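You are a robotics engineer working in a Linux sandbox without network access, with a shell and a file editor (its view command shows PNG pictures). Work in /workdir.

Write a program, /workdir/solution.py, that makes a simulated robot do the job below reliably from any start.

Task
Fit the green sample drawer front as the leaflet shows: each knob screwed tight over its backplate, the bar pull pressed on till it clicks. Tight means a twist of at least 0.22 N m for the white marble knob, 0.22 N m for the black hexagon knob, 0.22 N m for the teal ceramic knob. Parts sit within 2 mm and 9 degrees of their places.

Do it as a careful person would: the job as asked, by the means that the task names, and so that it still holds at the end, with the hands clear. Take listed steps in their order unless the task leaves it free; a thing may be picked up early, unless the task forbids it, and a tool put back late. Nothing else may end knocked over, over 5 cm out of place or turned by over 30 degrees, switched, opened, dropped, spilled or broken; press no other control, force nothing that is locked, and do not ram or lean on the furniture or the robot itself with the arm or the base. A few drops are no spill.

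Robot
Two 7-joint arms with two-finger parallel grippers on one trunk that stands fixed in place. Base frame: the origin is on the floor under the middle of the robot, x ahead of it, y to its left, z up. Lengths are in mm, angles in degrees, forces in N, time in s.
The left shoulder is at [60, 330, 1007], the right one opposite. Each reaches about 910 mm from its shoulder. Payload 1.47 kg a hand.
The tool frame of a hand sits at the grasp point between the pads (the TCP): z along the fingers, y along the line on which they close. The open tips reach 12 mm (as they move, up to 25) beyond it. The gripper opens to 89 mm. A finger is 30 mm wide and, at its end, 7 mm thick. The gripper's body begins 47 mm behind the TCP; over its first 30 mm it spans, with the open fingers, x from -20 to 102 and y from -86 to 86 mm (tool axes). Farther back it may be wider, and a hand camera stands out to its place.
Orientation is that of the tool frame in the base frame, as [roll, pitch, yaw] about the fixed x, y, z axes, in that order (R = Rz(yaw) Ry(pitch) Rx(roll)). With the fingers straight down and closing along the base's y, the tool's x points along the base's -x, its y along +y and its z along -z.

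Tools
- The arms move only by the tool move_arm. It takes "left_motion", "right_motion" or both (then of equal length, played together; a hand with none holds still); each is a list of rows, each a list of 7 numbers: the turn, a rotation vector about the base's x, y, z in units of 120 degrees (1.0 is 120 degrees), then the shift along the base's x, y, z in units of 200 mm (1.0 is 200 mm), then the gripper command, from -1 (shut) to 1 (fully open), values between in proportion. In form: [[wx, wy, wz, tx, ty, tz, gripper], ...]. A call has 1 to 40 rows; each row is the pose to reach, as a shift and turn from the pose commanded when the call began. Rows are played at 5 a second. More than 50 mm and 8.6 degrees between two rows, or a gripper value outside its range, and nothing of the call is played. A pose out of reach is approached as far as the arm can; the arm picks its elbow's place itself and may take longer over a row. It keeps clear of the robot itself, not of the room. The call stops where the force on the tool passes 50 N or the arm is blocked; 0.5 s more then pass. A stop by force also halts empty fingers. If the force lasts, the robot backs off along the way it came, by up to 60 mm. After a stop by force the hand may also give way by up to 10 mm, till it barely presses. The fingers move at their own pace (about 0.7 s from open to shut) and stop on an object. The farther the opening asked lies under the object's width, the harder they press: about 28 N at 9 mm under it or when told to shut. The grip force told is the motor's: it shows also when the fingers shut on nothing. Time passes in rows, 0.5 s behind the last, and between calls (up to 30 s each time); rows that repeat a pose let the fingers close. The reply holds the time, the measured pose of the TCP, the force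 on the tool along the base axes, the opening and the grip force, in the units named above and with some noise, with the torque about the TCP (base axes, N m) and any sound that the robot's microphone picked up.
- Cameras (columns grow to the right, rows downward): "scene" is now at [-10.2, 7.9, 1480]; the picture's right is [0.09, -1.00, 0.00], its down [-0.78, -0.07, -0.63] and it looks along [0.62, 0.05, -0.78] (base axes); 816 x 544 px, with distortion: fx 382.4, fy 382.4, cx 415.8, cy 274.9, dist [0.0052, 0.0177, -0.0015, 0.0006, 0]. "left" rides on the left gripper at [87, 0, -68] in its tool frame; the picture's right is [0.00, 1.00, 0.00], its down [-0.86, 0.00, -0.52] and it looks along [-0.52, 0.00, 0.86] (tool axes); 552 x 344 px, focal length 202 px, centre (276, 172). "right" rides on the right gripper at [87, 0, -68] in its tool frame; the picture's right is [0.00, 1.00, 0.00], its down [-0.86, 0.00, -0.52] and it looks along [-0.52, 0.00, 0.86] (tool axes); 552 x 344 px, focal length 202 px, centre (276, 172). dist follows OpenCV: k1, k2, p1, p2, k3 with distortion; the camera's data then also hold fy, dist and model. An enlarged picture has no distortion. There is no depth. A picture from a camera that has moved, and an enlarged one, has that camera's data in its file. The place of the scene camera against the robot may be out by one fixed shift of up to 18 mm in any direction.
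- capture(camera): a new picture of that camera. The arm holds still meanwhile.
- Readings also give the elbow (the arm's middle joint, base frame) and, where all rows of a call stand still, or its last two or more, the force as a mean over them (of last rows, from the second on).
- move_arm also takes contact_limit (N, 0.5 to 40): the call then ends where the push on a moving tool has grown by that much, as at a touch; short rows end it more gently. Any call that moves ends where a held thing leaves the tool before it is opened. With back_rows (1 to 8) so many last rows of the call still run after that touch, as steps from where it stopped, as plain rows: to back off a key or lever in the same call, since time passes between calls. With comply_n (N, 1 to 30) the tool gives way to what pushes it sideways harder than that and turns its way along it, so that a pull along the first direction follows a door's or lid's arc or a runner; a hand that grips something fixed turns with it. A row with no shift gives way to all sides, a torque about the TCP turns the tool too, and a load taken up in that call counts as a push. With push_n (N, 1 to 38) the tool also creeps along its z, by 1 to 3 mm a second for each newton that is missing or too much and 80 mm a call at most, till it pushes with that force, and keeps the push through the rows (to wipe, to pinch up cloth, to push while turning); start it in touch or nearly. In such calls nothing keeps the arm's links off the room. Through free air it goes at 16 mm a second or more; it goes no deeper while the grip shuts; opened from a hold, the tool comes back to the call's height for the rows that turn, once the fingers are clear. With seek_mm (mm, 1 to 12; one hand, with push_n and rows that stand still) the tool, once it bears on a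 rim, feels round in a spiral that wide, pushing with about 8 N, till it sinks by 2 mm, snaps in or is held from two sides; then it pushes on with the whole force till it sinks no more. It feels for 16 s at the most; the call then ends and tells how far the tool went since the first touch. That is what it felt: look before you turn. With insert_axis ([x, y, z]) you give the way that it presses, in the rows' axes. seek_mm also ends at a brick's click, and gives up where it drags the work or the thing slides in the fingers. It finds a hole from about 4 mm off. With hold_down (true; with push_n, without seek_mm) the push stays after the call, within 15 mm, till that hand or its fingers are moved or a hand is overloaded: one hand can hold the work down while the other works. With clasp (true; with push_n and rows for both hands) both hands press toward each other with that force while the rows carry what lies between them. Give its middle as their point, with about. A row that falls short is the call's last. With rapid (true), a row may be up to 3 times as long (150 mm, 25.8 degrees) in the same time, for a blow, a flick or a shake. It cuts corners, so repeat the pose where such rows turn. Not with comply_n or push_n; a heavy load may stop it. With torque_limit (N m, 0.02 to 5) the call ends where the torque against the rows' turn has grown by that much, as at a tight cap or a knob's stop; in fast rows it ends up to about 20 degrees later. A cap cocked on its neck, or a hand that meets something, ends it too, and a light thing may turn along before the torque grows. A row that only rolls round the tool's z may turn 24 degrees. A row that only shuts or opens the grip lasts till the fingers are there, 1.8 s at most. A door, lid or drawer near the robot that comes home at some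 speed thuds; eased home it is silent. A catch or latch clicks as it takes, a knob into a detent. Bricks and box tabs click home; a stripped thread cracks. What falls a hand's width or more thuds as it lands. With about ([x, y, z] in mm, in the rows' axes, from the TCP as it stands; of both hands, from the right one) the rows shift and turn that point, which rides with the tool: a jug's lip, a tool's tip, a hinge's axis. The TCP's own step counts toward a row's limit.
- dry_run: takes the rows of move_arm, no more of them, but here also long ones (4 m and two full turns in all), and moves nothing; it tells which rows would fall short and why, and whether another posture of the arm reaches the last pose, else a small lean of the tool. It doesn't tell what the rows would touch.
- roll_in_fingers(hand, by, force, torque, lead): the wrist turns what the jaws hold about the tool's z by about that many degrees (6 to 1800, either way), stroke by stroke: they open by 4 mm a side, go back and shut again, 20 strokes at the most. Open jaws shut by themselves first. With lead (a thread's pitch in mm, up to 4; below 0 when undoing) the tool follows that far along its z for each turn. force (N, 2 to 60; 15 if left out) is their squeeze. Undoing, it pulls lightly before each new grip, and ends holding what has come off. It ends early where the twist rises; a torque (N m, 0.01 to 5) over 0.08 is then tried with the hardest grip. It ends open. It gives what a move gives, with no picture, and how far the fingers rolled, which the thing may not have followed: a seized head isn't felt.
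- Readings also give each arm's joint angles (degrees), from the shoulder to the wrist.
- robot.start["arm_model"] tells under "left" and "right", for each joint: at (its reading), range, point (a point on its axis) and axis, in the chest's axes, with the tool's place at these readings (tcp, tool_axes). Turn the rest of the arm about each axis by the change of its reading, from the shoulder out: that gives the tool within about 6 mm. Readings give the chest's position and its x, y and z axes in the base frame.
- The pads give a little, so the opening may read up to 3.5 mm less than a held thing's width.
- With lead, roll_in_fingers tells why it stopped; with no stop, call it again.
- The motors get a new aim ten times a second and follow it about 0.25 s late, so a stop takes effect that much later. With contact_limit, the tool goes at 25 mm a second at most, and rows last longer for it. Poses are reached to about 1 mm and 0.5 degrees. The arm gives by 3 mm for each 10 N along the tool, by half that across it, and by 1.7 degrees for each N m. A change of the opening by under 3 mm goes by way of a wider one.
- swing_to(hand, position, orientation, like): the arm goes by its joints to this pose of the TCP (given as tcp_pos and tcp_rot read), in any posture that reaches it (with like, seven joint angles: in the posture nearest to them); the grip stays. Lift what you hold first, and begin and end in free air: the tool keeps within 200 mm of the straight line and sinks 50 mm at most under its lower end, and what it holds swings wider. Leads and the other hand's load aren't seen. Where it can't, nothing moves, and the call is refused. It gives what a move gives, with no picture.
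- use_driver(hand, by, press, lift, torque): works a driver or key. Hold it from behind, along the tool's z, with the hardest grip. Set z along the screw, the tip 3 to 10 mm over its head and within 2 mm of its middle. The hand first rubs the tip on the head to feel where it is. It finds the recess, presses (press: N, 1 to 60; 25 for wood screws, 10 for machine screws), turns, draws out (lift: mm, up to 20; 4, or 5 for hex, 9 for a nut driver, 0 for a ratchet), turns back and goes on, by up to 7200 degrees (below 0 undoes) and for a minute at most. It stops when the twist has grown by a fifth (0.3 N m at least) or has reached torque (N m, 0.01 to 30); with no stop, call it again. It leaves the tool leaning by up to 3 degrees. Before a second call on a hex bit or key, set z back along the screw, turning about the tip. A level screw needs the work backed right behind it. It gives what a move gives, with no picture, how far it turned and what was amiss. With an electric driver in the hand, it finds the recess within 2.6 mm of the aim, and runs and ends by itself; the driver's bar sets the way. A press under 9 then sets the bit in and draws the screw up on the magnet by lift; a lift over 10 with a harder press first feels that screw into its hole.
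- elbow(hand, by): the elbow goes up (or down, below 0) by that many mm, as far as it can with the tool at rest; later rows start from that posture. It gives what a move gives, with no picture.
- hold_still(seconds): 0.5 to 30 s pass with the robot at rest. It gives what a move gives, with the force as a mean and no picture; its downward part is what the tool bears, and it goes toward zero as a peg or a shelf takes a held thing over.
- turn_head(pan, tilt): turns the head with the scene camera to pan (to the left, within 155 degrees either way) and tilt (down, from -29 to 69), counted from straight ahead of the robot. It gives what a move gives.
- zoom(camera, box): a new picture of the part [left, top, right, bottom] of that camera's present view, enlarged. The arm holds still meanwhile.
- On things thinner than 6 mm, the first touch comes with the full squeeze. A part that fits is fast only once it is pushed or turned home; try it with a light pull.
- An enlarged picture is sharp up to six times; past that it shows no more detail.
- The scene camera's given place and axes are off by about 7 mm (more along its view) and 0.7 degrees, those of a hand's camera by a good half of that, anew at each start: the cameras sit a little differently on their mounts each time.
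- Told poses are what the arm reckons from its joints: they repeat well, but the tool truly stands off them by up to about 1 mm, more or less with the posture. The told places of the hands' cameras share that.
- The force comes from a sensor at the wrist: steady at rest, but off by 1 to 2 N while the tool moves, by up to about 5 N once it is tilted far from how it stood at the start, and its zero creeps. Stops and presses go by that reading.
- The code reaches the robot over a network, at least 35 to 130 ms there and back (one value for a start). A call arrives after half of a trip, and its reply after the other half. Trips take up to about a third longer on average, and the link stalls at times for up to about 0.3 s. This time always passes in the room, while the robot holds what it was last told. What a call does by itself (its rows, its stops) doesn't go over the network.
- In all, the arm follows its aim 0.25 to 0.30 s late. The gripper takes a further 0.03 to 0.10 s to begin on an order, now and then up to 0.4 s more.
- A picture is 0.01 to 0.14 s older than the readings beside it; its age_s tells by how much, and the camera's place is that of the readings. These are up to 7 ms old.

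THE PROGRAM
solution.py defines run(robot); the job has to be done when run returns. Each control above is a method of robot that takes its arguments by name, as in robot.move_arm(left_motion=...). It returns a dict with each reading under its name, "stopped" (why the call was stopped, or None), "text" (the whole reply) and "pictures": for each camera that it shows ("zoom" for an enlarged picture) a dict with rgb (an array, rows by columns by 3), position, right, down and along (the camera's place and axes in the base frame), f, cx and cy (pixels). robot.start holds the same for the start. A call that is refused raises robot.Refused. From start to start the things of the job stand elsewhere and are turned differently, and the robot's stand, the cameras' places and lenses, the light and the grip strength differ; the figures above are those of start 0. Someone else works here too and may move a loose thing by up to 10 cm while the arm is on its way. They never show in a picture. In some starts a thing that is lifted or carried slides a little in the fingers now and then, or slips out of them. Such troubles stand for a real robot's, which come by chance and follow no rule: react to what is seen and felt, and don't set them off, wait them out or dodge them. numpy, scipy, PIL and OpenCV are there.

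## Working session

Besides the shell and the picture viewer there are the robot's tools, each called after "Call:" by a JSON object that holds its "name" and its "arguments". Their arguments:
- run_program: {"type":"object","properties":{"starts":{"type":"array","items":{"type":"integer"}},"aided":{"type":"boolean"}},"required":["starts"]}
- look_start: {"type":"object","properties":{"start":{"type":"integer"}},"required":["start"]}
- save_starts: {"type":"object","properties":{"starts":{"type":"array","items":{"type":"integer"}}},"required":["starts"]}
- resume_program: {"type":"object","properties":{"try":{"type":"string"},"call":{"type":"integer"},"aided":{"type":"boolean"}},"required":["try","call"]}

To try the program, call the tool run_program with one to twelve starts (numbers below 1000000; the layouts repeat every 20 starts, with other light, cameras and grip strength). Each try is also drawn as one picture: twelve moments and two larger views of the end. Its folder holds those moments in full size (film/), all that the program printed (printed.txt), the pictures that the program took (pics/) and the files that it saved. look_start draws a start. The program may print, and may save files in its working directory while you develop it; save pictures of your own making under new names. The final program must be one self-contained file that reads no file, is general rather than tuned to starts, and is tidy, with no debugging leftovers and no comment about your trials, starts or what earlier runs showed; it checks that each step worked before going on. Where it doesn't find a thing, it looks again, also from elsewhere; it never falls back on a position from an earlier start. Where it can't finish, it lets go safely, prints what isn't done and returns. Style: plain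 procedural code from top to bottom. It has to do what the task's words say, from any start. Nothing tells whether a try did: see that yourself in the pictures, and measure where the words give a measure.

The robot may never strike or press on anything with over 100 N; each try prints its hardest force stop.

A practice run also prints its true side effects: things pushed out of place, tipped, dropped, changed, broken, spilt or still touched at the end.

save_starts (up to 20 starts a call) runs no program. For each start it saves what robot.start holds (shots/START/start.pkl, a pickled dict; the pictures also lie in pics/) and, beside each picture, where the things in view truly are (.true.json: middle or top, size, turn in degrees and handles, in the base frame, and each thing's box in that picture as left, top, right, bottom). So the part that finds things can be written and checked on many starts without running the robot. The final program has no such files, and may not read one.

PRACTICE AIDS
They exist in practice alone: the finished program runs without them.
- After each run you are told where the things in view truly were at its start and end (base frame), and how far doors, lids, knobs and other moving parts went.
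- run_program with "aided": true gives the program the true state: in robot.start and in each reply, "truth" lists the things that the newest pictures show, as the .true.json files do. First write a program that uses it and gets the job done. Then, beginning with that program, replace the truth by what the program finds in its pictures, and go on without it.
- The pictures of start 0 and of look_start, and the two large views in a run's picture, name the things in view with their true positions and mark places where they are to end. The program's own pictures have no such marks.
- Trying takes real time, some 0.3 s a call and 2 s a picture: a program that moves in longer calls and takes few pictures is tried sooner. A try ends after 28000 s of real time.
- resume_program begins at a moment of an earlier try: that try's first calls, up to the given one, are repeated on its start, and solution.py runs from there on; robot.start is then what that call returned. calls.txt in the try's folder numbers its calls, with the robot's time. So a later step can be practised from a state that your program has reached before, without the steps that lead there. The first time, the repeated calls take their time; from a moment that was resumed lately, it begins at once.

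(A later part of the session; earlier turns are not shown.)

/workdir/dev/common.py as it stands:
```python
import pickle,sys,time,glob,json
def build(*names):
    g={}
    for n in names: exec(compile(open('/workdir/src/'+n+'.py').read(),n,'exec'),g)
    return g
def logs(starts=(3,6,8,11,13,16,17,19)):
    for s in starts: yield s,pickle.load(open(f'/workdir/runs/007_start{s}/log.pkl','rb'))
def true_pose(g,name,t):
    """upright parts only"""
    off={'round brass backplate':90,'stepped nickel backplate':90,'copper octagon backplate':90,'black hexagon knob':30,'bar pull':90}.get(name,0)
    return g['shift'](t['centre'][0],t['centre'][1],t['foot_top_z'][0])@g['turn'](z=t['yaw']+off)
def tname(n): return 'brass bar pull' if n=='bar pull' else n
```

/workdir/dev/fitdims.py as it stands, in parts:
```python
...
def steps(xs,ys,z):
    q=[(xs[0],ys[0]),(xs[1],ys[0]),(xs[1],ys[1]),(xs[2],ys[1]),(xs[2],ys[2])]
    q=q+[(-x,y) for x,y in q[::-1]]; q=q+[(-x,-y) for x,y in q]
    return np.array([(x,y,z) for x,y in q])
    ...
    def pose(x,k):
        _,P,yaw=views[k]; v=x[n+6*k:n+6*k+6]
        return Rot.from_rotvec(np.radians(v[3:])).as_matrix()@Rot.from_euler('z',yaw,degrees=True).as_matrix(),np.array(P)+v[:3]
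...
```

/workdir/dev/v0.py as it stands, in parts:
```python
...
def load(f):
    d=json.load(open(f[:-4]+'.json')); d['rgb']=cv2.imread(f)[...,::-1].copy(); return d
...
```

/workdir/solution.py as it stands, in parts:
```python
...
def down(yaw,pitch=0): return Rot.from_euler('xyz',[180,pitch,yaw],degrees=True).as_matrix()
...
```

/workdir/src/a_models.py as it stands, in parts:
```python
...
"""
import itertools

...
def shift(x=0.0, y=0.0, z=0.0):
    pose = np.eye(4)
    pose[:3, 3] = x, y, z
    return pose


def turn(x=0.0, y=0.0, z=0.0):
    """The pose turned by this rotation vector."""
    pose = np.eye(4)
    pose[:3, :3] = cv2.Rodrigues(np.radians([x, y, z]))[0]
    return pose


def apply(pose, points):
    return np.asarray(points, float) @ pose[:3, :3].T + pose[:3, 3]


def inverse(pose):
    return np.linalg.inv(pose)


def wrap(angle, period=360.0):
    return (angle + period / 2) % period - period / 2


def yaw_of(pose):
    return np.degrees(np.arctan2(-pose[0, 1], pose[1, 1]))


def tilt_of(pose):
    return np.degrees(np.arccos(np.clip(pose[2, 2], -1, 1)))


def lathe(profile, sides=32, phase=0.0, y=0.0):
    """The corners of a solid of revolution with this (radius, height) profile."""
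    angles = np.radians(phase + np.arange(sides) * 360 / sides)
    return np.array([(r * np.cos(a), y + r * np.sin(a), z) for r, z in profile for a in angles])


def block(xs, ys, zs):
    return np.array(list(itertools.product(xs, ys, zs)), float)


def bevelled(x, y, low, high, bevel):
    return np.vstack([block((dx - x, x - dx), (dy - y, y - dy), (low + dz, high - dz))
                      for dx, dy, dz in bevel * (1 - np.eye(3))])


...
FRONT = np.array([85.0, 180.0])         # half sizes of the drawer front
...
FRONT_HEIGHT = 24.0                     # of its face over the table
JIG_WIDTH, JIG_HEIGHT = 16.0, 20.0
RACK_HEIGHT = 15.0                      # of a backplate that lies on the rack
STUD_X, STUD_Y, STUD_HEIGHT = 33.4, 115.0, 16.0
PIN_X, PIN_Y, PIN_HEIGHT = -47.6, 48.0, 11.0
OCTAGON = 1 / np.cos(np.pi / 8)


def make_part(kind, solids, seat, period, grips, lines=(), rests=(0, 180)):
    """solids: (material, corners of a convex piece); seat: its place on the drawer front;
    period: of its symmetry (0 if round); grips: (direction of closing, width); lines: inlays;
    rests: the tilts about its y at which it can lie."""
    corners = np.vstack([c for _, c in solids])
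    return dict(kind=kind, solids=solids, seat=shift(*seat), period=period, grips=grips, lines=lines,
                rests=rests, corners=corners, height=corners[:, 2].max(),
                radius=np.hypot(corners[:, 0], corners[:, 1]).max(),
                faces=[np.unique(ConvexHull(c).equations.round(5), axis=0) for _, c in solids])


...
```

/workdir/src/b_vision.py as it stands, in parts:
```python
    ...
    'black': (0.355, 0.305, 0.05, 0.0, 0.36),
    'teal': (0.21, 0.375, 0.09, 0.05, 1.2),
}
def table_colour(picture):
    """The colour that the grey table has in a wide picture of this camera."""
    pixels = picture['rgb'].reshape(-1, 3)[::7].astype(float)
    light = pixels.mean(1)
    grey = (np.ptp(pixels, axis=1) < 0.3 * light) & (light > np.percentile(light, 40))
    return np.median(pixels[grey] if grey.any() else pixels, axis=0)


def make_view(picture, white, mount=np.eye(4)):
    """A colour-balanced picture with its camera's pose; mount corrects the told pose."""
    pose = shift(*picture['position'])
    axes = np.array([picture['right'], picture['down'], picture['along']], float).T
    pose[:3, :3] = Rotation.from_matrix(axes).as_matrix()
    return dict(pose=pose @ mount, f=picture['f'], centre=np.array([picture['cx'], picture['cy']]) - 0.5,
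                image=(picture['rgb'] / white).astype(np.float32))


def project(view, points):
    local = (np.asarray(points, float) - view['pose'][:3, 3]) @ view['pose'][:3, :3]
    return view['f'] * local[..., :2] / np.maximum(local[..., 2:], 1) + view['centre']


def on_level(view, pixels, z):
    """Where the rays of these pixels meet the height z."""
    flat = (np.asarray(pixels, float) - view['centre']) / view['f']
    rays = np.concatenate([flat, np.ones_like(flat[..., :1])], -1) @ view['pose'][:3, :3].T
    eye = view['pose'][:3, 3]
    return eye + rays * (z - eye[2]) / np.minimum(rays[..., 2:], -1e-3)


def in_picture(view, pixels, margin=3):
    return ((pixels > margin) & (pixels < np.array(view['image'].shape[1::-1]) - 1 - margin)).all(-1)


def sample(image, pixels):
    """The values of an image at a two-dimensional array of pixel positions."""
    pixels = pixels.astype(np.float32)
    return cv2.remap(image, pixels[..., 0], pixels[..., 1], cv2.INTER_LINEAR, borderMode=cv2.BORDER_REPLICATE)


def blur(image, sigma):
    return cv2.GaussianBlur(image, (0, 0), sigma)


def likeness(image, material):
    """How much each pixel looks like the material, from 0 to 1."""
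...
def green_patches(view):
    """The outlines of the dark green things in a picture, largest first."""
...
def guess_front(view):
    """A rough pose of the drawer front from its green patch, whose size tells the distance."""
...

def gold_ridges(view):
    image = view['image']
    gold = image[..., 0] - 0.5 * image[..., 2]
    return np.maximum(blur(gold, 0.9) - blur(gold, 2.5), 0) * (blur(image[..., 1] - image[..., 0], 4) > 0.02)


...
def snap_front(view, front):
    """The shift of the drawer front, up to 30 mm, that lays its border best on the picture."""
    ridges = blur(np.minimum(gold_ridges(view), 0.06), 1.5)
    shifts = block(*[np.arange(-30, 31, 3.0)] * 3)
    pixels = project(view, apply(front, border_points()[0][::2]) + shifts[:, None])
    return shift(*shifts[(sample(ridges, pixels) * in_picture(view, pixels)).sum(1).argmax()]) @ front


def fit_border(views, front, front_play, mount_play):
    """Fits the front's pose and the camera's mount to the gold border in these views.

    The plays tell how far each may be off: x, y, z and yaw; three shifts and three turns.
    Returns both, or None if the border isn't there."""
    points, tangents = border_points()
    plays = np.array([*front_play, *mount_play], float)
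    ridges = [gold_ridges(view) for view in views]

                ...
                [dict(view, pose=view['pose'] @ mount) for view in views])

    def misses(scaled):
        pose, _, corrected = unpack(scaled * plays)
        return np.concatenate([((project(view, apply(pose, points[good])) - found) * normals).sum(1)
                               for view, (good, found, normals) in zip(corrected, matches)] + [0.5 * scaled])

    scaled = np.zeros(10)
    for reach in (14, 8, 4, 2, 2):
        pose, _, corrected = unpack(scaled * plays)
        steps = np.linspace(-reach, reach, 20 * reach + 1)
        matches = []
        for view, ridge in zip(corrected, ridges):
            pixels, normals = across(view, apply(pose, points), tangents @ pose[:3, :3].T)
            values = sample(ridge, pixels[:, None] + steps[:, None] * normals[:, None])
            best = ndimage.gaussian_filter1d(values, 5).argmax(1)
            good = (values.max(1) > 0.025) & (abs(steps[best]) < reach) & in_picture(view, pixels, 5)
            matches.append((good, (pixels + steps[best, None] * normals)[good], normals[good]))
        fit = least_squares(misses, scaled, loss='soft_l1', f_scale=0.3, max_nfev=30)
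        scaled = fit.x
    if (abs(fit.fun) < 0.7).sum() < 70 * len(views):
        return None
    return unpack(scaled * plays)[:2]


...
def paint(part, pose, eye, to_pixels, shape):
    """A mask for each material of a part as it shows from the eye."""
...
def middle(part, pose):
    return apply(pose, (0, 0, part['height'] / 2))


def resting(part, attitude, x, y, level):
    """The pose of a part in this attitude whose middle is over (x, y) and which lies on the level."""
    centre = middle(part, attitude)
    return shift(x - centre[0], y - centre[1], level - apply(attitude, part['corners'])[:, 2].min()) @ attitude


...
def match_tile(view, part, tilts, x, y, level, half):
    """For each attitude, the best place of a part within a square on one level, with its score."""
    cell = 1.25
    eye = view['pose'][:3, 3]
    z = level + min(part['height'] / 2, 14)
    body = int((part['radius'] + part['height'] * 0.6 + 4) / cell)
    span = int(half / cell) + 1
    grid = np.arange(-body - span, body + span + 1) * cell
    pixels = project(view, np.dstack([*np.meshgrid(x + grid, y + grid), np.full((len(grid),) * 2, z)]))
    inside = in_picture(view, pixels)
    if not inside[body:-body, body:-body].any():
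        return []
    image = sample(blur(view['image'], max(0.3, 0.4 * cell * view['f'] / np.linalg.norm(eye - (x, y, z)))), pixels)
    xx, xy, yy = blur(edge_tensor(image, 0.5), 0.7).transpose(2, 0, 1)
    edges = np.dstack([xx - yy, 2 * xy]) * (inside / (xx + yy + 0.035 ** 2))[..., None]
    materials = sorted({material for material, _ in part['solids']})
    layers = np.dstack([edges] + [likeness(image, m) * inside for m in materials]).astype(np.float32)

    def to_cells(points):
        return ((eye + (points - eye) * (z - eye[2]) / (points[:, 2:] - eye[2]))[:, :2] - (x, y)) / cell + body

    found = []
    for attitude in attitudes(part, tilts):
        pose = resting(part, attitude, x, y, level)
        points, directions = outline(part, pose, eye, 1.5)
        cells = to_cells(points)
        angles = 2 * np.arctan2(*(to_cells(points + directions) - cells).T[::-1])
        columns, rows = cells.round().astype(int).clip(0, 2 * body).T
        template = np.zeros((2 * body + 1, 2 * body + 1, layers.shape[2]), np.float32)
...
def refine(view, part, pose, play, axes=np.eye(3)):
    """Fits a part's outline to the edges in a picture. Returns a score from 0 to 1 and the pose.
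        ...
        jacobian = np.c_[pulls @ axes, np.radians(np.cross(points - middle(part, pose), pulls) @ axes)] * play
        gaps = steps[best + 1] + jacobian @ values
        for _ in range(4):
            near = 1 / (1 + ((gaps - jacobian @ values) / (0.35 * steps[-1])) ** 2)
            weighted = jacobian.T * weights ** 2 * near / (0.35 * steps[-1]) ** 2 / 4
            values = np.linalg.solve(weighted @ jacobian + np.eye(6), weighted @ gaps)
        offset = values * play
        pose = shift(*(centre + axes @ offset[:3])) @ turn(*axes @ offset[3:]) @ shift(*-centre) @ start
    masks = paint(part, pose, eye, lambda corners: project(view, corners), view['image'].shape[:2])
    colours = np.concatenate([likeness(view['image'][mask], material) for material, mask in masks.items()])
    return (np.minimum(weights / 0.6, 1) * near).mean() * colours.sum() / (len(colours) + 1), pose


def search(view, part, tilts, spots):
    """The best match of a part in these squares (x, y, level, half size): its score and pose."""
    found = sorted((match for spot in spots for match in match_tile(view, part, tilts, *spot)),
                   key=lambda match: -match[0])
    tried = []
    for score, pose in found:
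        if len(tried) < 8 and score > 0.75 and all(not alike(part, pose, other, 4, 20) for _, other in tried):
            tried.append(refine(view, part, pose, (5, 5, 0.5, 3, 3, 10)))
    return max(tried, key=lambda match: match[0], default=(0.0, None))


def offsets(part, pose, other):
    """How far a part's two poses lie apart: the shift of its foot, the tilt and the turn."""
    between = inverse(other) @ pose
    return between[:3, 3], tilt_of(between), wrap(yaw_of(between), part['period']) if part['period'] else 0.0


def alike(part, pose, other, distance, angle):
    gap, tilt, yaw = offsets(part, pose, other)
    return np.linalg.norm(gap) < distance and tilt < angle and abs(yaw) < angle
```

View /tmp/a.png

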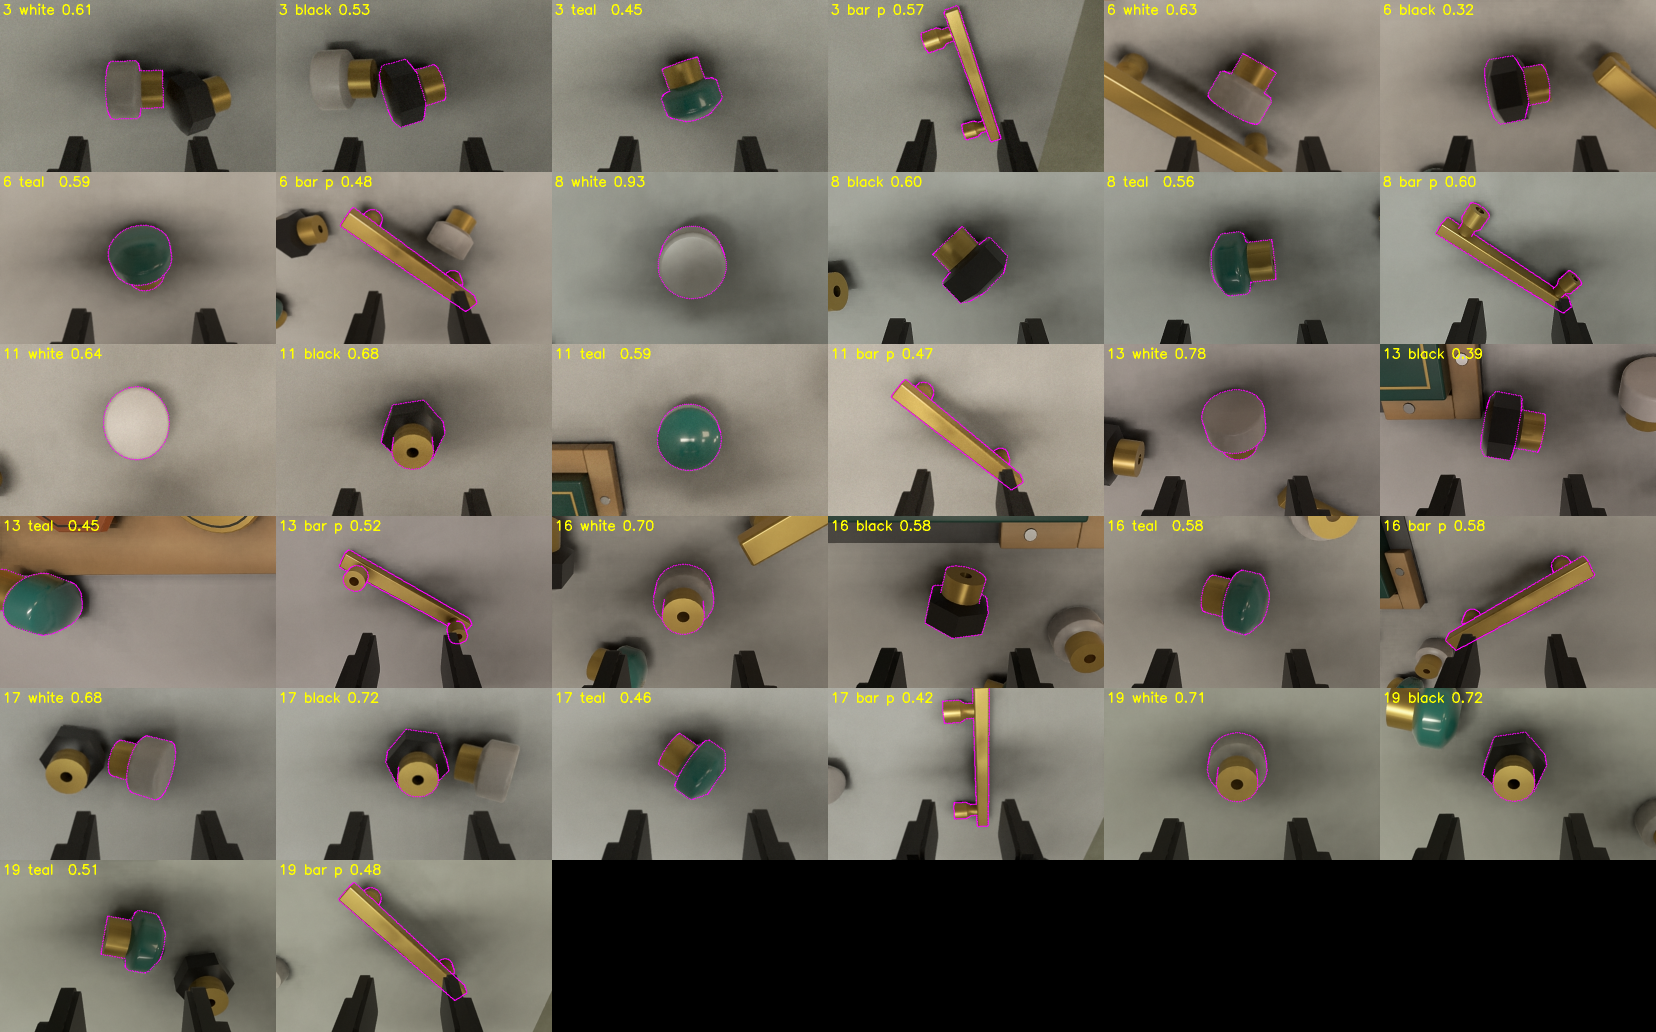

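```bash
cd /workdir; python3 - <<'EOF'
s=open('src/b_vision.py').read()
s=s.replace("'teal': (0.21, 0.375, 0.09, 0.05, 1.2)","'teal': (0.22, 0.37, 0.09, 0.05, 1.2)")
s=s.replace("tried.append(refine(view, part, pose, (5, 5, 0.5, 3, 3, 10)))","""flat = abs(pose[2, 2]) > 0.99
            tried.append(refine(view, part, pose, (5, 5, 0.5, 3, 3, 10) if flat else (5, 5, 2, 12, 12, 12)))""")
open('src/b_vision.py','w').write(s)
EOF
cd dev; cat > t6.py <<'EOF'
from common import *
G=build('a_models','b_vision'); globals().update(G)
np.set_printoptions(precision=1,suppress=True,linewidth=160)
cal=pickle.load(open('/tmp/cal.pkl','rb'))
for s,L in logs([int(a) for a in sys.argv[1:]]):
    w,m,f=cal[s]['scene']
    for tg,dys in (('survey',(380,0,-380)),('survey2',(0,-380))):
        vs=[make_view(l[1]['zoom'],w,m) for l in L if l[0]==tg]; T=[l for l in L if l[0]==tg][-1][2]
        for n,part in PARTS.items():
            if tg=='survey2' and 'plate' in n: continue
            t0=time.time(); res=[]; t=T[tname(n)]
            for v,dy in zip(vs,dys):
                for x in (390,580,770,960):
                    for y in (95,-95):
                        lv=755 if 'plate' in n else 740
                        sc,Q=search(v,part,(0,) if tg=='survey' else part['rests'],[(x,f[1,3]+dy+y,lv,95)])
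                        if Q is not None: res.append((sc,np.linalg.norm(middle(part,Q)-t['centre']),Q))
            good=[r for r in res if r[1]<12]; bad=[r for r in res if r[1]>=12]
            gb=max(good,key=lambda r:r[0],default=(0,0,np.eye(4))); bb=max(bad,key=lambda r:r[0],default=(0,0,np.eye(4)))
            print(s,tg,n[:6],'good %.2f'%gb[0],middle(part,gb[2])-t['centre'],'tilt %.0f/%d'%(tilt_of(gb[2]),t['tilt']),' bad %.2f'%bb[0],bb[2][:3,3],'t %.1f'%(time.time()-t0),flush=True)
EOF
(OMP_NUM_THREADS=1 python3 t6.py 3 6 8 11 > /tmp/o1 &  OMP_NUM_THREADS=1 python3 t6.py 13 16 17 19 > /tmp/o2; wait); cat /tmp/o1 /tmp/o2
```

```text
3 survey round  good 0.43 [-0.8 -0.1  0.5] tilt 2/0  bad 0.11 [675.1 399.7 755. ] t 2.3
3 survey steppe good 0.39 [-0.4  0.   0.5] tilt 2/0  bad 0.22 [864.5 126.3 755. ] t 19.4
3 survey copper good 0.37 [-0.3  0.2  0.2] tilt 2/0  bad 0.08 [674.7 475.2 754.8] t 2.4
3 survey white  good 0.55 [-0.4 -0.   0.5] tilt 1/0  bad 0.24 [1001.2  -63.6  740. ] t 1.8
3 survey black  good 0.62 [-0.9 -0.8  0. ] tilt 0/0  bad 0.00 [0. 0. 0.] t 1.5
3 survey teal c good 0.57 [ 0.  -0.8  0.4] tilt 0/0  bad 0.20 [674.5  -4.2 740. ] t 0.8
3 survey bar pu good 0.62 [-0.6 -0.2  0.5] tilt 1/0  bad 0.25 [ 484.7 -165.4  740. ] t 12.4
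3 survey2 white  good 0.47 [-0.6 -0.2 -0.5] tilt 92/93  bad 0.32 [888.9  64.5 747.8] t 11.7
3 survey2 black  good 0.60 [-1.8 -0.1  2.1] tilt 72/70  bad 0.10 [ 934.2 -142.1  749.8] t 13.0
3 survey2 teal c good 0.50 [ 0.   0.4 -0.7] tilt 70/70  bad 0.29 [693.1  -4.4 751.1] t 17.5
3 survey2 bar pu good 0.60 [ 0.5 -1.3 -1.5] tilt 92/93  bad 0.23 [ 486.8 -411.3  748.1] t 30.5
6 survey round  good 0.39 [-0.4  1.1  0.5] tilt 4/0  bad 0.11 [673.2 251.6 755. ] t 1.8
6 survey steppe good 0.33 [-1.1  0.3  0.5] tilt 1/0  bad 0.23 [882.6  16.  755. ] t 17.3
6 survey copper good 0.40 [-0.7  0.3  0.2] tilt 1/0  bad 0.10 [674.7 325.2 754.8] t 1.6
6 survey white  good 0.56 [ 0.3 -0.2  0.5] tilt 2/0  bad 0.22 [ 839.5 -256.9  740. ] t 1.0
6 survey black  good 0.57 [-0.6 -0.  -0.1] tilt 1/0  bad 0.20 [ 573.1 -382.6  740. ] t 2.0
6 survey teal c good 0.45 [-0.5  0.   0.4] tilt 0/0  bad 0.17 [675.  156.8 740. ] t 0.9
6 survey bar pu good 0.43 [-0.6 -0.1  0.3] tilt 1/0  bad 0.02 [631.  184.9 740.1] t 10.9
6 survey2 white  good 0.19 [ 2.2 -7.5  0. ] tilt 87/66  bad 0.30 [ 844.3 -270.3  747.1] t 10.3
6 survey2 black  good 0.45 [-2.4 -0.1  1.9] tilt 98/90  bad 0.17 [ 946.5 -169.7  753.9] t 12.0
6 survey2 teal c good 0.36 [-2.3  0.8 -0.4] tilt 68/67  bad 0.30 [ 690.5 -164.5  749.8] t 11.1
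6 survey2 bar pu good 0.56 [0.1 0.1 0.3] tilt 1/0  bad 0.24 [ 492.  -228.4  744. ] t 29.8
8 survey round  good 0.48 [-0.9 -0.1  0.4] tilt 1/0  bad 0.11 [674.6 347.5 755. ] t 4.0
8 survey steppe good 0.38 [-0.3 -0.1  0.5] tilt 2/0  bad 0.23 [885.9 246.5 755. ] t 16.9
8 survey copper good 0.40 [-0.6  0.2  0.2] tilt 0/0  bad 0.11 [675.2 425.9 754.8] t 1.5
8 survey white  good 0.52 [ 0.7 -0.8  0.5] tilt 2/0  bad 0.24 [896.1 169.3 740. ] t 1.1
8 survey black  good 0.55 [-0.7 -1.1 -0.1] tilt 1/0  bad 0.03 [ 646.6 -191.   740. ] t 1.5
8 survey teal c good 0.50 [-0.7 -0.1  0.4] tilt 0/0  bad 0.21 [670.8 -54.7 740. ] t 0.8
8 survey bar pu good 0.57 [-0.   0.3  0.4] tilt 2/0  bad 0.02 [631.2 -89.6 740.1] t 14.6
8 survey2 white  good 0.52 [ 0.8 -0.7  0.5] tilt 1/0  bad 0.31 [845.5 -26.  748. ] t 12.3
8 survey2 black  good 0.42 [-1.5 -0.1  0.8] tilt 72/71  bad 0.12 [924.9   6.9 751.7] t 11.3
8 survey2 teal c good 0.40 [ 0.1  0.8 -2.5] tilt 90/96  bad 0.32 [693.7 -55.6 751.9] t 10.1
8 survey2 bar pu good 0.52 [ 1.1 -1.8 -2.1] tilt 96/93  bad 0.02 [631.4 -89.6 740.1] t 25.1
11 survey round  good 0.41 [-0.8  0.4  0.5] tilt 2/0  bad 0.00 [0. 0. 0.] t 1.6
11 survey steppe good 0.39 [-0.4  0.1  0.5] tilt 3/0  bad 0.24 [890.5 158.  755. ] t 12.2
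11 survey copper good 0.33 [-1.8 -0.1  0.2] tilt 3/0  bad 0.00 [0. 0. 0.] t 1.4
11 survey white  good 0.57 [ 0.1 -0.2  0.5] tilt 1/0  bad 0.25 [707.8 397.4 740. ] t 1.0
11 survey black  good 0.57 [ 0.4  0.4 -0.1] tilt 1/0  bad 0.05 [ 774.8 -245.6  740. ] t 1.5
11 survey teal c good 0.56 [-0.2 -0.8  0.4] tilt 1/0  bad 0.18 [672.9 156.6 740. ] t 0.8
11 survey bar pu good 0.55 [-0.6 -0.4  0.5] tilt 1/0  bad 0.36 [ 485.8 -268.9  740. ] t 10.2
11 survey2 white  good 0.56 [ 0.1 -0.2  0.5] tilt 1/0  bad 0.37 [ 951.4 -119.5  748.2] t 10.8
11 survey2 black  good 0.50 [-1.1  0.   0. ] tilt 178/180  bad 0.15 [1008.2   53.   749.4] t 10.9
11 survey2 teal c good 0.57 [-0.2 -0.7  0.4] tilt 0/0  bad 0.27 [ 740.6 -157.5  750.9] t 9.5
11 survey2 bar pu good 0.60 [-0.8 -0.3  0.3] tilt 0/0  bad 0.22 [ 492.7 -372.1  744.5] t 25.9
13 survey round  good 0.42 [-0.7 -0.2  0.5] tilt 1/0  bad 0.00 [0. 0. 0.] t 1.6
13 survey steppe good 0.36 [-0.8 -0.   0.5] tilt 2/0  bad 0.23 [897.7 118.2 755. ] t 15.9
13 survey copper good 0.37 [-0.4  0.1  0.1] tilt 0/0  bad 0.00 [0. 0. 0.] t 1.6
13 survey white  good 0.51 [ 0.6 -0.1  0.5] tilt 1/0  bad 0.23 [872.2 135.8 740. ] t 1.2
13 survey black  good 0.45 [-0.  -1.  -0.1] tilt 1/0  bad 0.01 [ 512.1 -225.7  740. ] t 1.8
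13 survey teal c good 0.48 [-0.1  0.1  0.4] tilt 1/0  bad 0.17 [ 621.  -104.5  740. ] t 0.9
13 survey bar pu good 0.51 [ 0.1 -0.5  0.2] tilt 1/0  bad 0.01 [ 584.3 -137.2  740. ] t 10.7
13 survey2 white  good 0.39 [-0.4  0.5 -0.5] tilt 67/69  bad 0.35 [896.1 137.3 751.2] t 10.9
13 survey2 black  good 0.34 [-2.  -0.3  2.3] tilt 94/90  bad 0.11 [876.1  87.9 750.8] t 11.5
13 survey2 teal c good 0.00 [-548.  -424.  -741.5] tilt 0/96  bad 0.29 [ 643.6 -105.2  751.5] t 11.7
13 survey2 bar pu good 0.49 [-0.2 -0.   0.3] tilt 179/180  bad 0.01 [ 541.6 -135.6  773. ] t 29.6
16 survey round  good 0.45 [-0.4  1.   0.5] tilt 4/0  bad 0.00 [0. 0. 0.] t 1.6
16 survey steppe good 0.35 [-0.4  0.5  0.5] tilt 1/0  bad 0.23 [854.9 152.1 755. ] t 13.2
16 survey copper good 0.41 [-0.5  0.3  0.2] tilt 2/0  bad 0.00 [0. 0. 0.] t 1.8
16 survey white  good 0.54 [-0.1 -0.4  0.5] tilt 1/0  bad 0.24 [607.3 343.5 740. ] t 1.4
16 survey black  good 0.54 [ 0.9 -0.4 -0.1] tilt 2/0  bad 0.12 [881.3 -51.3 740. ] t 2.4
16 survey teal c good 0.45 [-0.2 -0.4  0.4] tilt 0/0  bad 0.18 [883.4 130.9 740. ] t 0.9
16 survey bar pu good 0.56 [-0.1  0.1  0.4] tilt 2/0  bad 0.35 [ 485.6 -348.8  740. ] t 11.2
16 survey2 white  good 0.47 [-1.3 -0.1  0.5] tilt 180/180  bad 0.29 [879.7  64.7 751.3] t 10.9
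16 survey2 black  good 0.53 [-1.2  0.5  1.6] tilt 92/90  bad 0.18 [880.  -85.4 752.4] t 21.0
16 survey2 teal c good 0.51 [-1.9  0.9  1.1] tilt 78/69  bad 0.28 [643.4 105.2 752.1] t 16.9
16 survey2 bar pu good 0.51 [-0.1  0.2  0.4] tilt 2/0  bad 0.32 [ 487.  -336.8  773. ] t 54.5
17 survey round  good 0.42 [-1.2  0.1  0.4] tilt 2/0  bad 0.00 [0. 0. 0.] t 1.7
17 survey steppe good 0.39 [-0.3  0.4  0.5] tilt 2/0  bad 0.22 [993.  -17.2 755. ] t 16.1
17 survey copper good 0.34 [-1.5 -0.4  0.2] tilt 2/0  bad 0.00 [0. 0. 0.] t 1.7
17 survey white  good 0.60 [ 0.2 -0.4  0.5] tilt 1/0  bad 0.24 [ 864.1 -165.4  740. ] t 1.1
17 survey black  good 0.60 [-0.4 -0.9 -0. ] tilt 1/0  bad 0.04 [ 677.3 -189.3  740. ] t 2.2
17 survey teal c good 0.54 [-0.9 -0.4  0.4] tilt 1/0  bad 0.23 [611.6 161.1 740. ] t 1.9
17 survey bar pu good 0.54 [-0.7 -0.8  0.3] tilt 0/0  bad 0.03 [622.5 -89.1 740.1] t 12.7
17 survey2 white  good 0.48 [-1.1  0.   0.1] tilt 67/66  bad 0.30 [909.8 221.3 748.8] t 10.5
17 survey2 black  good 0.49 [-0.7  0.  -0. ] tilt 179/180  bad 0.14 [ 956.5 -139.5  752.5] t 10.1
17 survey2 teal c good 0.57 [-0.6  0.6 -1.3] tilt 68/67  bad 0.29 [743.8 -56.2 752. ] t 9.3
17 survey2 bar pu good 0.59 [ 0.2 -0.5 -1.2] tilt 91/93  bad 0.21 [ 483.4 -411.3  748. ] t 26.5
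19 survey round  good 0.41 [-0.7 -0.1  0.5] tilt 1/0  bad 0.10 [675.  350.9 755. ] t 1.6
19 survey steppe good 0.36 [-0.4  1.4  0.5] tilt 2/0  bad 0.22 [930.8 -92.6 755. ] t 12.8
19 survey copper good 0.35 [-0.2  0.3  0.2] tilt 1/0  bad 0.09 [674.4 424.1 754.8] t 1.7
19 survey white  good 0.58 [-0.5 -1.   0.5] tilt 1/0  bad 0.23 [ 798.8 -102.8  740. ] t 1.0
19 survey black  good 0.62 [-0.5 -0.7 -0. ] tilt 0/0  bad 0.03 [ 663.8 -142.4  740. ] t 1.8
19 survey teal c good 0.58 [-0.2 -0.3  0.4] tilt 1/0  bad 0.23 [840.2 142.4 740. ] t 0.8
19 survey bar pu good 0.56 [ 0.2 -0.3  0.4] tilt 0/0  bad 0.03 [574.1 -88.8 740. ] t 10.2
19 survey2 white  good 0.51 [-0.6 -0.   0.5] tilt 180/180  bad 0.33 [878.2 103.6 751.2] t 10.4
19 survey2 black  good 0.54 [-0.4 -0.5  0. ] tilt 179/180  bad 0.10 [471.2 -65.4 757.6] t 10.6
19 survey2 teal c good 0.42 [ 0.3 -0.3 -1.7] tilt 89/96  bad 0.29 [691.  -54.5 749.4] t 9.7
19 survey2 bar pu good 0.61 [-0.2 -0.8  0.4] tilt 0/0  bad 0.03 [631.4 -89.8 740.1] t 25.3
```

```bash
cd /workdir; python3 - <<'EOF'
s=open('src/b_vision.py').read()
a=s.index("    masks = paint(part, pose, eye, lambda corners"); b=s.index("def search(")
s=s[:a]+"""    close = np.exp(-((gaps - jacobian @ values) / max(0.8 * scale, 1.3)) ** 2)
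    score = (np.clip((weights - 0.15) / 0.4, 0, 1) * close).mean()
    masks = paint(part, pose, eye, lambda corners: project(view, corners), view['image'].shape[:2])
    area = sum(mask.sum() for mask in masks.values()) + 1
    for material, mask in masks.items():
        if mask.any():
            score *= min(1, 0.02 + 1.25 * likeness(view['image'][mask], material).mean()) ** np.sqrt(mask.sum() / area)
    return score, pose


"""+s[b:]
s=s.replace("""    layers = np.dstack([edges] + [likeness(image, m) * inside for m in materials]).astype(np.float32)
""","""    layers = np.dstack([edges] + [likeness(image, m) * inside for m in materials]).astype(np.float32)
    evidence = blur(layers[..., 2:].max(2), 3) * blur(np.hypot(layers[..., 0], layers[..., 1]), 6)
    if evidence[body:-body, body:-body].max() < 0.04:
        return []
""")
open('src/b_vision.py','w').write(s)
EOF
cd dev; cat > t7.py <<'EOF'
from common import *
G=build('a_models','b_vision'); globals().update(G)
np.set_printoptions(precision=2,suppress=True,linewidth=160)
cal=pickle.load(open('/tmp/cal.pkl','rb'))
pos={};neg={}
for s,L in logs([int(a) for a in sys.argv[1:]]):
    for tag,p,T,r in L:
        if not tag.startswith(('look','calzoom')): continue
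        h='left' if np.linalg.norm(np.array(p['zoom']['position'])-r['left_tcp_pos'])<130 else 'right'
        w,m,f=cal[s][h]; v=make_view(p['zoom'],w,m); c=on_level(v,[276,172],755)
        for n,part in PARTS.items():
            lv=764 if tag=='calzoom' else 755 if 'plate' in n and 'plate' in tag else 740
            sc,Q=search(v,part,part['rests'],[(c[0],c[1],lv,25)])
            t=T[tname(n)]
            if tname(n) in tag: pos.setdefault(n,[]).append(sc)
            elif Q is not None and np.linalg.norm(middle(part,Q)-t['centre'])>40: neg.setdefault(n,[]).append((round(sc,2),s,tag[:12]))
for n in PARTS: print(n,np.sort(pos[n]),sorted(neg.get(n,[]))[::-1][:3])
EOF
(OMP_NUM_THREADS=1 python3 t7.py 3 6 8 11 > /tmp/o1 &  OMP_NUM_THREADS=1 python3 t7.py 13 16 17 19 > /tmp/o2; wait); cat /tmp/o1 /tmp/o2
(OMP_NUM_THREADS=1 python3 t6.py 6  > /tmp/o1 &  OMP_NUM_THREADS=1 python3 t6.py 13 > /tmp/o2; wait); cat /tmp/o1 /tmp/o2
```

```text
round brass backplate [0.96 0.97 0.97 0.97] [(np.float64(0.22), 11, 'look copper '), (np.float64(0.13), 6, 'look copper '), (np.float64(0.11), 8, 'look copper ')]
stepped nickel backplate [0.94 0.95 0.95 0.96] [(np.float64(0.24), 6, 'look2 white '), (np.float64(0.24), 3, 'look white m'), (np.float64(0.23), 3, 'look teal ce')]
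copper octagon backplate [0.93 0.97 0.97 0.98] [(np.float64(0.14), 3, 'look round b'), (np.float64(0.12), 6, 'look round b'), (np.float64(0.09), 8, 'look round b')]
white marble knob [0.8  0.82 0.84 0.88 0.91 0.93 0.98 0.99] [(np.float64(0.44), 8, 'look2 teal c'), (np.float64(0.41), 11, 'look brass b'), (np.float64(0.38), 6, 'look2 black ')]
black hexagon knob [0.62 0.85 0.88 0.9  0.91 0.92 0.92 0.93] [(np.float64(0.36), 8, 'look brass b'), (np.float64(0.35), 8, 'look stepped'), (np.float64(0.29), 6, 'look2 brass ')]
teal ceramic knob [0.78 0.8  0.84 0.85 0.88 0.9  0.92 0.93] [(np.float64(0.46), 6, 'calzoom'), (np.float64(0.45), 3, 'calzoom'), (np.float64(0.43), 11, 'calzoom')]
bar pull [0.79 0.82 0.86 0.89 0.9  0.9  0.9  0.95] [(np.float64(0.28), 6, 'look copper '), (np.float64(0.26), 3, 'look copper '), (np.float64(0.24), 6, 'look round b')]
round brass backplate [0.96 0.97 0.97 0.98] [(np.float64(0.23), 13, 'look copper '), (np.float64(0.22), 16, 'look copper '), (np.float64(0.18), 17, 'look copper ')]
stepped nickel backplate [0.93 0.94 0.94 0.94] [(np.float64(0.21), 13, 'look white m'), (np.float64(0.18), 17, 'look white m'), (np.float64(0.18), 17, 'look brass b')]
copper octagon backplate [0.96 0.97 0.97 0.98] [(np.float64(0.1), 19, 'look round b'), (np.float64(0.09), 17, 'look round b'), (np.float64(0.06), 16, 'look round b')]
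white marble knob [0.8  0.87 0.89 0.9  0.9  0.91 0.92 0.97] [(np.float64(0.42), 19, 'look2 teal c'), (np.float64(0.42), 13, 'look2 brass '), (np.float64(0.41), 13, 'look stepped')]
black hexagon knob [0.85 0.87 0.9  0.92 0.94 0.95 0.95 0.96] [(np.float64(0.3), 16, 'look2 white '), (np.float64(0.3), 16, 'look2 brass '), (np.float64(0.29), 16, 'look brass b')]
teal ceramic knob [0.   0.77 0.77 0.85 0.87 0.88 0.89 0.91] [(np.float64(0.43), 16, 'calzoom'), (np.float64(0.39), 17, 'calzoom'), (np.float64(0.36), 17, 'calzoom')]
bar pull [0.67 0.77 0.83 0.87 0.88 0.91 0.92 0.93] [(np.float64(0.22), 19, 'look copper '), (np.float64(0.2), 17, 'look copper '), (np.float64(0.18), 16, 'look round b')]
6 survey round  good 0.66 [-0.4  1.1  0.5] tilt 4/0  bad 0.19 [674.8 252.2 755. ] t 1.1
6 survey steppe good 0.60 [-1.1  0.3  0.5] tilt 1/0  bad 0.34 [882.6  16.  755. ] t 9.4
6 survey copper good 0.65 [-0.7  0.3  0.2] tilt 1/0  bad 0.16 [674.7 325.2 754.8] t 0.6
6 survey white  good 0.71 [ 0.3 -0.2  0.5] tilt 2/0  bad 0.27 [ 583.5 -390.   740. ] t 0.9
6 survey black  good 0.82 [-0.6 -0.  -0.1] tilt 1/0  bad 0.11 [ 573.1 -382.6  740. ] t 1.1
6 survey teal c good 0.65 [-0.5  0.   0.4] tilt 0/0  bad 0.18 [971.6  32.2 740. ] t 0.7
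6 survey bar pu good 0.69 [-0.6 -0.1  0.3] tilt 1/0  bad 0.04 [631.  184.9 740.1] t 6.0
6 survey2 white  good 0.00 [-465.   261.  -740.5] tilt 0/66  bad 0.40 [ 466.4 -154.8  757.9] t 8.0
6 survey2 black  good 0.66 [-2.4 -0.1  1.9] tilt 98/90  bad 0.26 [ 922.8 -239.8  750.2] t 6.3
6 survey2 teal c good 0.53 [-2.3  0.8 -0.4] tilt 68/67  bad 0.34 [690.9 156.2 749.7] t 8.0
6 survey2 bar pu good 0.88 [0.1 0.1 0.3] tilt 1/0  bad 0.36 [ 492.  -228.4  744. ] t 15.2
13 survey round  good 0.71 [-0.7 -0.2  0.5] tilt 1/0  bad 0.00 [0. 0. 0.] t 1.0
13 survey steppe good 0.63 [-0.8 -0.   0.5] tilt 2/0  bad 0.33 [897.7 118.2 755. ] t 8.5
13 survey copper good 0.63 [-0.4  0.1  0.1] tilt 0/0  bad 0.00 [0. 0. 0.] t 0.5
13 survey white  good 0.64 [ 0.6 -0.1  0.5] tilt 1/0  bad 0.30 [609.7 443.3 740. ] t 0.8
13 survey black  good 0.66 [-0.  -1.  -0.1] tilt 1/0  bad 0.01 [ 512.1 -225.7  740. ] t 1.1
13 survey teal c good 0.61 [-0.1  0.1  0.4] tilt 1/0  bad 0.25 [802.4 253.8 740. ] t 0.7
13 survey bar pu good 0.84 [ 0.1 -0.5  0.2] tilt 1/0  bad 0.02 [ 584.3 -137.2  740. ] t 5.5
13 survey2 white  good 0.46 [-0.4  0.5 -0.5] tilt 67/69  bad 0.47 [896.1 137.3 751.2] t 7.0
13 survey2 black  good 0.47 [-2.  -0.3  2.3] tilt 94/90  bad 0.10 [913.7  -8.8 754.2] t 5.6
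13 survey2 teal c good 0.00 [-548.  -424.  -741.5] tilt 0/96  bad 0.29 [827.5 189.5 750.6] t 7.1
13 survey2 bar pu good 0.81 [-0.2 -0.   0.3] tilt 179/180  bad 0.02 [ 583.3 -137.6  740.1] t 13.8
```

```bash
cd /workdir; python3 - <<'EOF'
s=open('src/a_models.py').read()
a=s.index("def make_part(")
s=s[:a]+'''def make_grips(point, directions, width, depth, spare=False):
    """Ways to hold a part. Each has a frame at the point between the pads, whose y is the line of
    closing, and tells how far the tips reach past that point. A spare one is not for fitting."""
    return [dict(frame=shift(*point) @ turn(z=direction - 90), width=width, depth=depth, spare=spare)
            for direction in directions]


def make_part(kind, solids, seat, period, grips, rests, lines=()):
    """solids: (material, corners of a convex piece); seat: its place on the drawer front;
    period: of its symmetry (0 if round); rests: the tilts at which it can lie; lines: its inlay."""
    corners = np.vstack([c for _, c in solids])
    return dict(kind=kind, solids=solids, seat=shift(*seat), period=period, grips=grips, rests=rests,
                lines=lines, corners=corners, height=corners[:, 2].max(),
                radius=np.hypot(corners[:, 0], corners[:, 1]).max(),
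                faces=[np.unique(ConvexHull(c).equations.round(5), axis=0) for _, c in solids])


def make_plate(solids, y, period, holds, inlay):
    grips = [grip for directions, width in holds for grip in make_grips((0, 0, 2.5), directions, width, 1.8)]
    hole = lathe([(7.5, 5)], 4, 45)
    return make_part('plate', solids, (STUD_X, y, 0), period, grips, (0, 180), [hole, inlay(2.4), inlay(3.4)])


def make_knob(material, head, y, period, width):
    grips = make_grips((0, 0, 22), range(0, 360, period or 15), width, 9)
    if period:
        grips += make_grips((0, 0, 22), range(period // 2, 360, period), 36, 9, spare=True)
    grips += [dict(frame=shift(z=16) @ turn(x=side), width=33, depth=9, spare=True) for side in (-90, 90)]
    solids = [(material, head), ('brass', lathe([(11, 0), (11, 14)]))]
    return make_part('knob', solids, (STUD_X, y, 5), period, grips, (0, 70, 90, 180))


def make_bar():
    solids = [('brass', bevelled(7, 65, 22, 33, 0.85))]
    grips = make_grips((0, 0, 27.5), (0, 180), 14, 6.5)
    for y in (-PIN_Y, PIN_Y):
        solids += [('brass', lathe(leg, 16, 0, y)) for leg in ([(8, 0), (8, 12), (5.5, 16)], [(5.5, 16), (5.5, 22)])]
        grips += make_grips((0, y, 7), (90, 270), 16, 5, spare=True)
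    return make_part('bar', solids, (PIN_X, 0, 0), 180, grips, (0, 93, 180))


# In the order of the leaflet's steps.
PARTS = {
    'round brass backplate': make_plate(
        [('brass', lathe([(25.6, 0), (26, 0.4), (26, 4.6), (25.6, 5)], 48))], STUD_Y, 90,
        [(range(0, 360, 15), 52)], lambda inset: lathe([(26 - inset, 5)], 48)),
    'stepped nickel backplate': make_plate(
        [('nickel', bevelled(x, y, 0, 5, 0.4)) for x, y in ((38, 8), (26, 14), (12, 20))], 0, 180,
        [((90, 270), 40), ((0, 180), 76)], stepped_line),
    'copper octagon backplate': make_plate(
        [('copper', lathe([(25 * OCTAGON, 0.2), (25 * OCTAGON, 4.8)], 8, 22.5))], -STUD_Y, 90,
        [(range(0, 360, 45), 50)], lambda inset: lathe([((25 - inset) * OCTAGON, 5)], 8, 22.5)),
    'white marble knob': make_knob(
        'white', lathe([(15.6, 14), (17, 15.4), (17, 29.5), (16.5, 30.5), (15.5, 31)]), STUD_Y, 0, 34),
    'black hexagon knob': make_knob(
        'black', lathe([(17, 14), (18.5, 15.1), (18.5, 29.1), (14.2, 32)], 6), 0, 60, 32),
    'teal ceramic knob': make_knob(
        'teal', lathe([(12, 14), (15.8, 14.8), (17.25, 16.4), (17.25, 26.4), (16.1, 28), (9, 33)]), -STUD_Y, 0, 34.5),
    'bar pull': make_bar(),
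}
'''
s=s.replace("OCTAGON = 1 / np.cos(np.pi / 8)\n","""OCTAGON = 1 / np.cos(np.pi / 8)
THREAD_LEAD, THREAD_LENGTH = 1.0, 6.0
THREAD_EXTRA_TURN = 20.0                # a knob is tight this far past whole turns
TIGHTENING_TORQUE = 0.32                # N m; the job asks for 0.22 at least
LEAFLET_HALF_WIDTH, LEAFLET_HEIGHT, LEAFLET_DEPTH, LEAFLET_LEAN = 210.0, 265.0, 193.0, 27.0
LEAFLET_PICTURES = np.array([(23.0, -101.0, 45.3), (25.0, 101.0, 49.3)])    # the dark ones, from its foot
""")
open('src/a_models.py','w').write(s)

s=open('src/b_vision.py').read()
s=s.replace("""    pixels = picture['rgb'].reshape(-1, 3)[::7].astype(float)
""","""    rows, columns = picture['rgb'].shape[:2]
    pixels = picture['rgb'][rows // 5:-rows // 5:2, columns // 8:-columns // 8:2].reshape(-1, 3).astype(float)
""")
s=s.replace("def gold_ridges(view):",'''def find_leaflet(views, front):
    """The pose of the leaflet's foot, from the two dark pictures at its lower edge, or None."""
    table = front[2, 3] - FRONT_HEIGHT
    for view in views:
        moments = [cv2.moments(patch) for patch in green_patches(view)]
        spots = [(m['m10'] / m['m00'], m['m01'] / m['m00']) for m in moments if 2500 < m['m00'] < 20000]
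        for pair in itertools.permutations(spots, 2):
            right, left = (on_level(view, spot, table + z) for spot, z in zip(pair, LEAFLET_PICTURES[:, 2]))
            printed = LEAFLET_PICTURES[1] - LEAFLET_PICTURES[0]
            yaw = np.degrees(np.arctan2(*(left - right)[1::-1]) - np.arctan2(*printed[1::-1]))
            if abs(np.linalg.norm(left - right) - np.linalg.norm(printed)) < 12 and abs(wrap(yaw)) < 70:
                return shift(*(left + right) / 2) @ turn(z=yaw) @ shift(*-LEAFLET_PICTURES.mean(0))
    return None


def gold_ridges(view):''')
s=s.replace("""    inside = in_picture(view, pixels)
    if not inside[body""","""    inside = in_picture(view, pixels) & (sample(view['covered'], pixels) == 0)
    if not inside[body""")
s=s.replace("""                image=(picture['rgb'] / white).astype(np.float32))""","""                image=(picture['rgb'] / white).astype(np.float32),
                covered=np.zeros(picture['rgb'].shape[:2], np.uint8))""")
s=s.replace("def sample(image, pixels):",'''def cover(view, corners):
    """A copy of the view in which no part is sought where this convex solid shows."""
    hull = cv2.convexHull(project(view, corners).clip(-5000, 5000).astype(np.int32))
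    return dict(view, covered=cv2.fillConvexPoly(view['covered'].copy(), hull, 1))


def sample(image, pixels):''')
s=s.replace("def fit_border(views, front, front_play, mount_play):","def fit_border(views, front, front_play, mount_play, reaches=(14, 8, 4, 2, 2)):")
s=s.replace("for reach in (14, 8, 4, 2, 2):","for reach in reaches:")
s=s.replace("< 70 * len(views)","< 50 * len(views)")
open('src/b_vision.py','w').write(s)
EOF
cat > src/c_robot.py <<'EOF'


# ---------------------------------------------------------------- the robot

# A hand's pose is kept here with its z toward the wrist and its x toward the camera, so that an
# unturned pose has the fingers straight down.
FLIP = turn(x=180)
SIDES = {'left': 1, 'right': -1}
SHOULDER = np.array([60.0, 330.0, 1007.0])
WRIST, REACH = 245.0, 716.0             # the wrist behind the grasp point, and its reach from the shoulder
FULL_OPENING = 89.0
PARKED = np.array([340.0, 430.0, 1120.0])
LOOK_HEIGHT = 55.0


class Unfinished(Exception):
    """The job cannot go on."""


def call(job, control, **arguments):
    reply = getattr(job['robot'], control)(**arguments)
    job['readings'].update(reply)
    return reply


def hand_pose(job, hand):
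    pose = shift(*job['readings'][hand + '_tcp_pos'])
    pose[:3, :3] = Rotation.from_euler('xyz', job['readings'][hand + '_tcp_rot'], degrees=True).as_matrix()
    return pose @ FLIP


def tip_length(opening):
    """How far the fingertips reach past the grasp point."""
    return np.interp(opening, (0, 15, 25, 35, 45, 55, 70, 89), (24.8, 25.2, 25, 24.4, 23.5, 22.1, 18.6, 12))


def open_width(width):
    return min(width + (14 if width > 38 else 18), FULL_OPENING)


def bearing(hand, pose):
    return np.degrees(np.arctan2(pose[1, 3] - SIDES[hand] * SHOULDER[1], pose[0, 3] - SHOULDER[0]))


def turn_vector(pose):
    return Rotation.from_matrix(pose[:3, :3]).as_rotvec(degrees=True)


def way(hand, start, end, step, turn_step=7.0):
    """Poses on the straight way between two; the hand turns through the side away from the shoulder."""
    ends = []
    for pose in (start, end):
        yaw = bearing(hand, pose) + wrap(yaw_of(pose) - bearing(hand, pose))
        ends.append(np.r_[pose[:3, 3], yaw, turn_vector(turn(z=-yaw) @ pose)])
    change = ends[1] - ends[0]
    count = int(max(np.linalg.norm(change[:3]) / step, np.linalg.norm(change[3:]) / turn_step)) + 1
    return [shift(*v[:3]) @ turn(z=v[3]) @ turn(*v[4:]) for v in np.linspace(*ends, count + 1)[1:]]


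def rows_for(job, hand, poses):
    start = hand_pose(job, hand)
    grip = job['opening'][hand] / FULL_OPENING * 2 - 1
    rows = [[*turn_vector(pose @ inverse(start)) / 120, *(pose - start)[:3, 3] / 200, grip] for pose in poses]
    return {hand + '_motion': np.array(rows).tolist()}


def move(job, hand, target, step=40.0, **options):
    """Moves a hand straight to a pose. Returns why it was stopped, or None."""
    poses = way(hand, hand_pose(job, hand), target, step)
    for chunk in np.array_split(poses, (len(poses) - 1) // 24 + 1):
        stopped = call(job, 'move_arm', **rows_for(job, hand, chunk), **options)['stopped']
        if stopped:
            return stopped
    return None


def stand(job, hand, rows, **options):
    return call(job, 'move_arm', **rows_for(job, hand, [hand_pose(job, hand)] * rows), **options)


def set_fingers(job, hand, opening):
    job['opening'][hand] = opening
    stand(job, hand, 3)


def rise(job, hand, by):
    return move(job, hand, shift(z=by) @ hand_pose(job, hand), 15)


def strain(hand, pose):
    """How awkward a pose is for an arm; infinite where it is out of the question."""
    shoulder = SHOULDER * (1, SIDES[hand], 1)
    distance = np.linalg.norm(apply(pose, (0, 0, WRIST)) - shoulder)
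    yaw = wrap(yaw_of(pose) - bearing(hand, pose))
    pitch, roll = np.degrees([np.arctan2(-pose[2, 0], pose[2, 2]), np.arcsin(np.clip(pose[2, 1], -1, 1))])
    if not (280 < distance < REACH and abs(yaw) < 160 and -71 < pitch < 37 and abs(roll) < 32):
        return np.inf
    return (pitch / 15) ** 2 + (roll / 8) ** 2 + (yaw / 70) ** 2 + max(distance - 680, 0) / 15


def can_follow(job, hand, stations):
    """Whether the arm can go through these poses from where it is."""
    stations = [hand_pose(job, hand)] + stations
    poses = [pose for leg in zip(stations, stations[1:]) for pose in way(hand, *leg, 300, 45)]
    return 'fall short' not in job['robot'].dry_run(**rows_for(job, hand, poses))['text']


def swing_home(job, hand):
    """Takes an arm by its joints to its parking place, in a posture that suits work on the table."""
    goal = dict(hand=hand, position=(PARKED * (1, SIDES[hand], 1)).tolist(), orientation=[180.0, 0.0, 0.0])
    try:
        call(job, 'swing_to', like=[-20, -20, 0, 110, 0, 90, -20 * SIDES[hand]], **goal)
    except job['robot'].Refused:
        call(job, 'swing_to', **goal)


def park(job, hand):
    place = shift(*PARKED * (1, SIDES[hand], 1))
    if np.linalg.norm((hand_pose(job, hand) - place)[:3, 3]) > 30:
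        rise(job, hand, max(0, job['table'] + 150 - hand_pose(job, hand)[2, 3]))
        travel(job, hand, place)


def use_hand(job, hand):
    park(job, 'left' if hand == 'right' else 'right')


# ---------------------------------------------------------------- keeping clear of things

MAP_CORNER, MAP_CELL, MAP_SHAPE = np.array([0.0, -900.0]), 2.0, (900, 700)


def leaflet_slice(job, height, margin):
    """The corners of the leaflet and its stand at one height."""
    near = height * np.tan(np.radians(LEAFLET_LEAN)) - margin
    side = LEAFLET_HALF_WIDTH + margin
    return apply(job['leaflet'], block((near, LEAFLET_DEPTH), (-side, side), (height,)))


def relief(job, margin, without=None):
    """A map of how high things stand on the table, each widened by the margin."""
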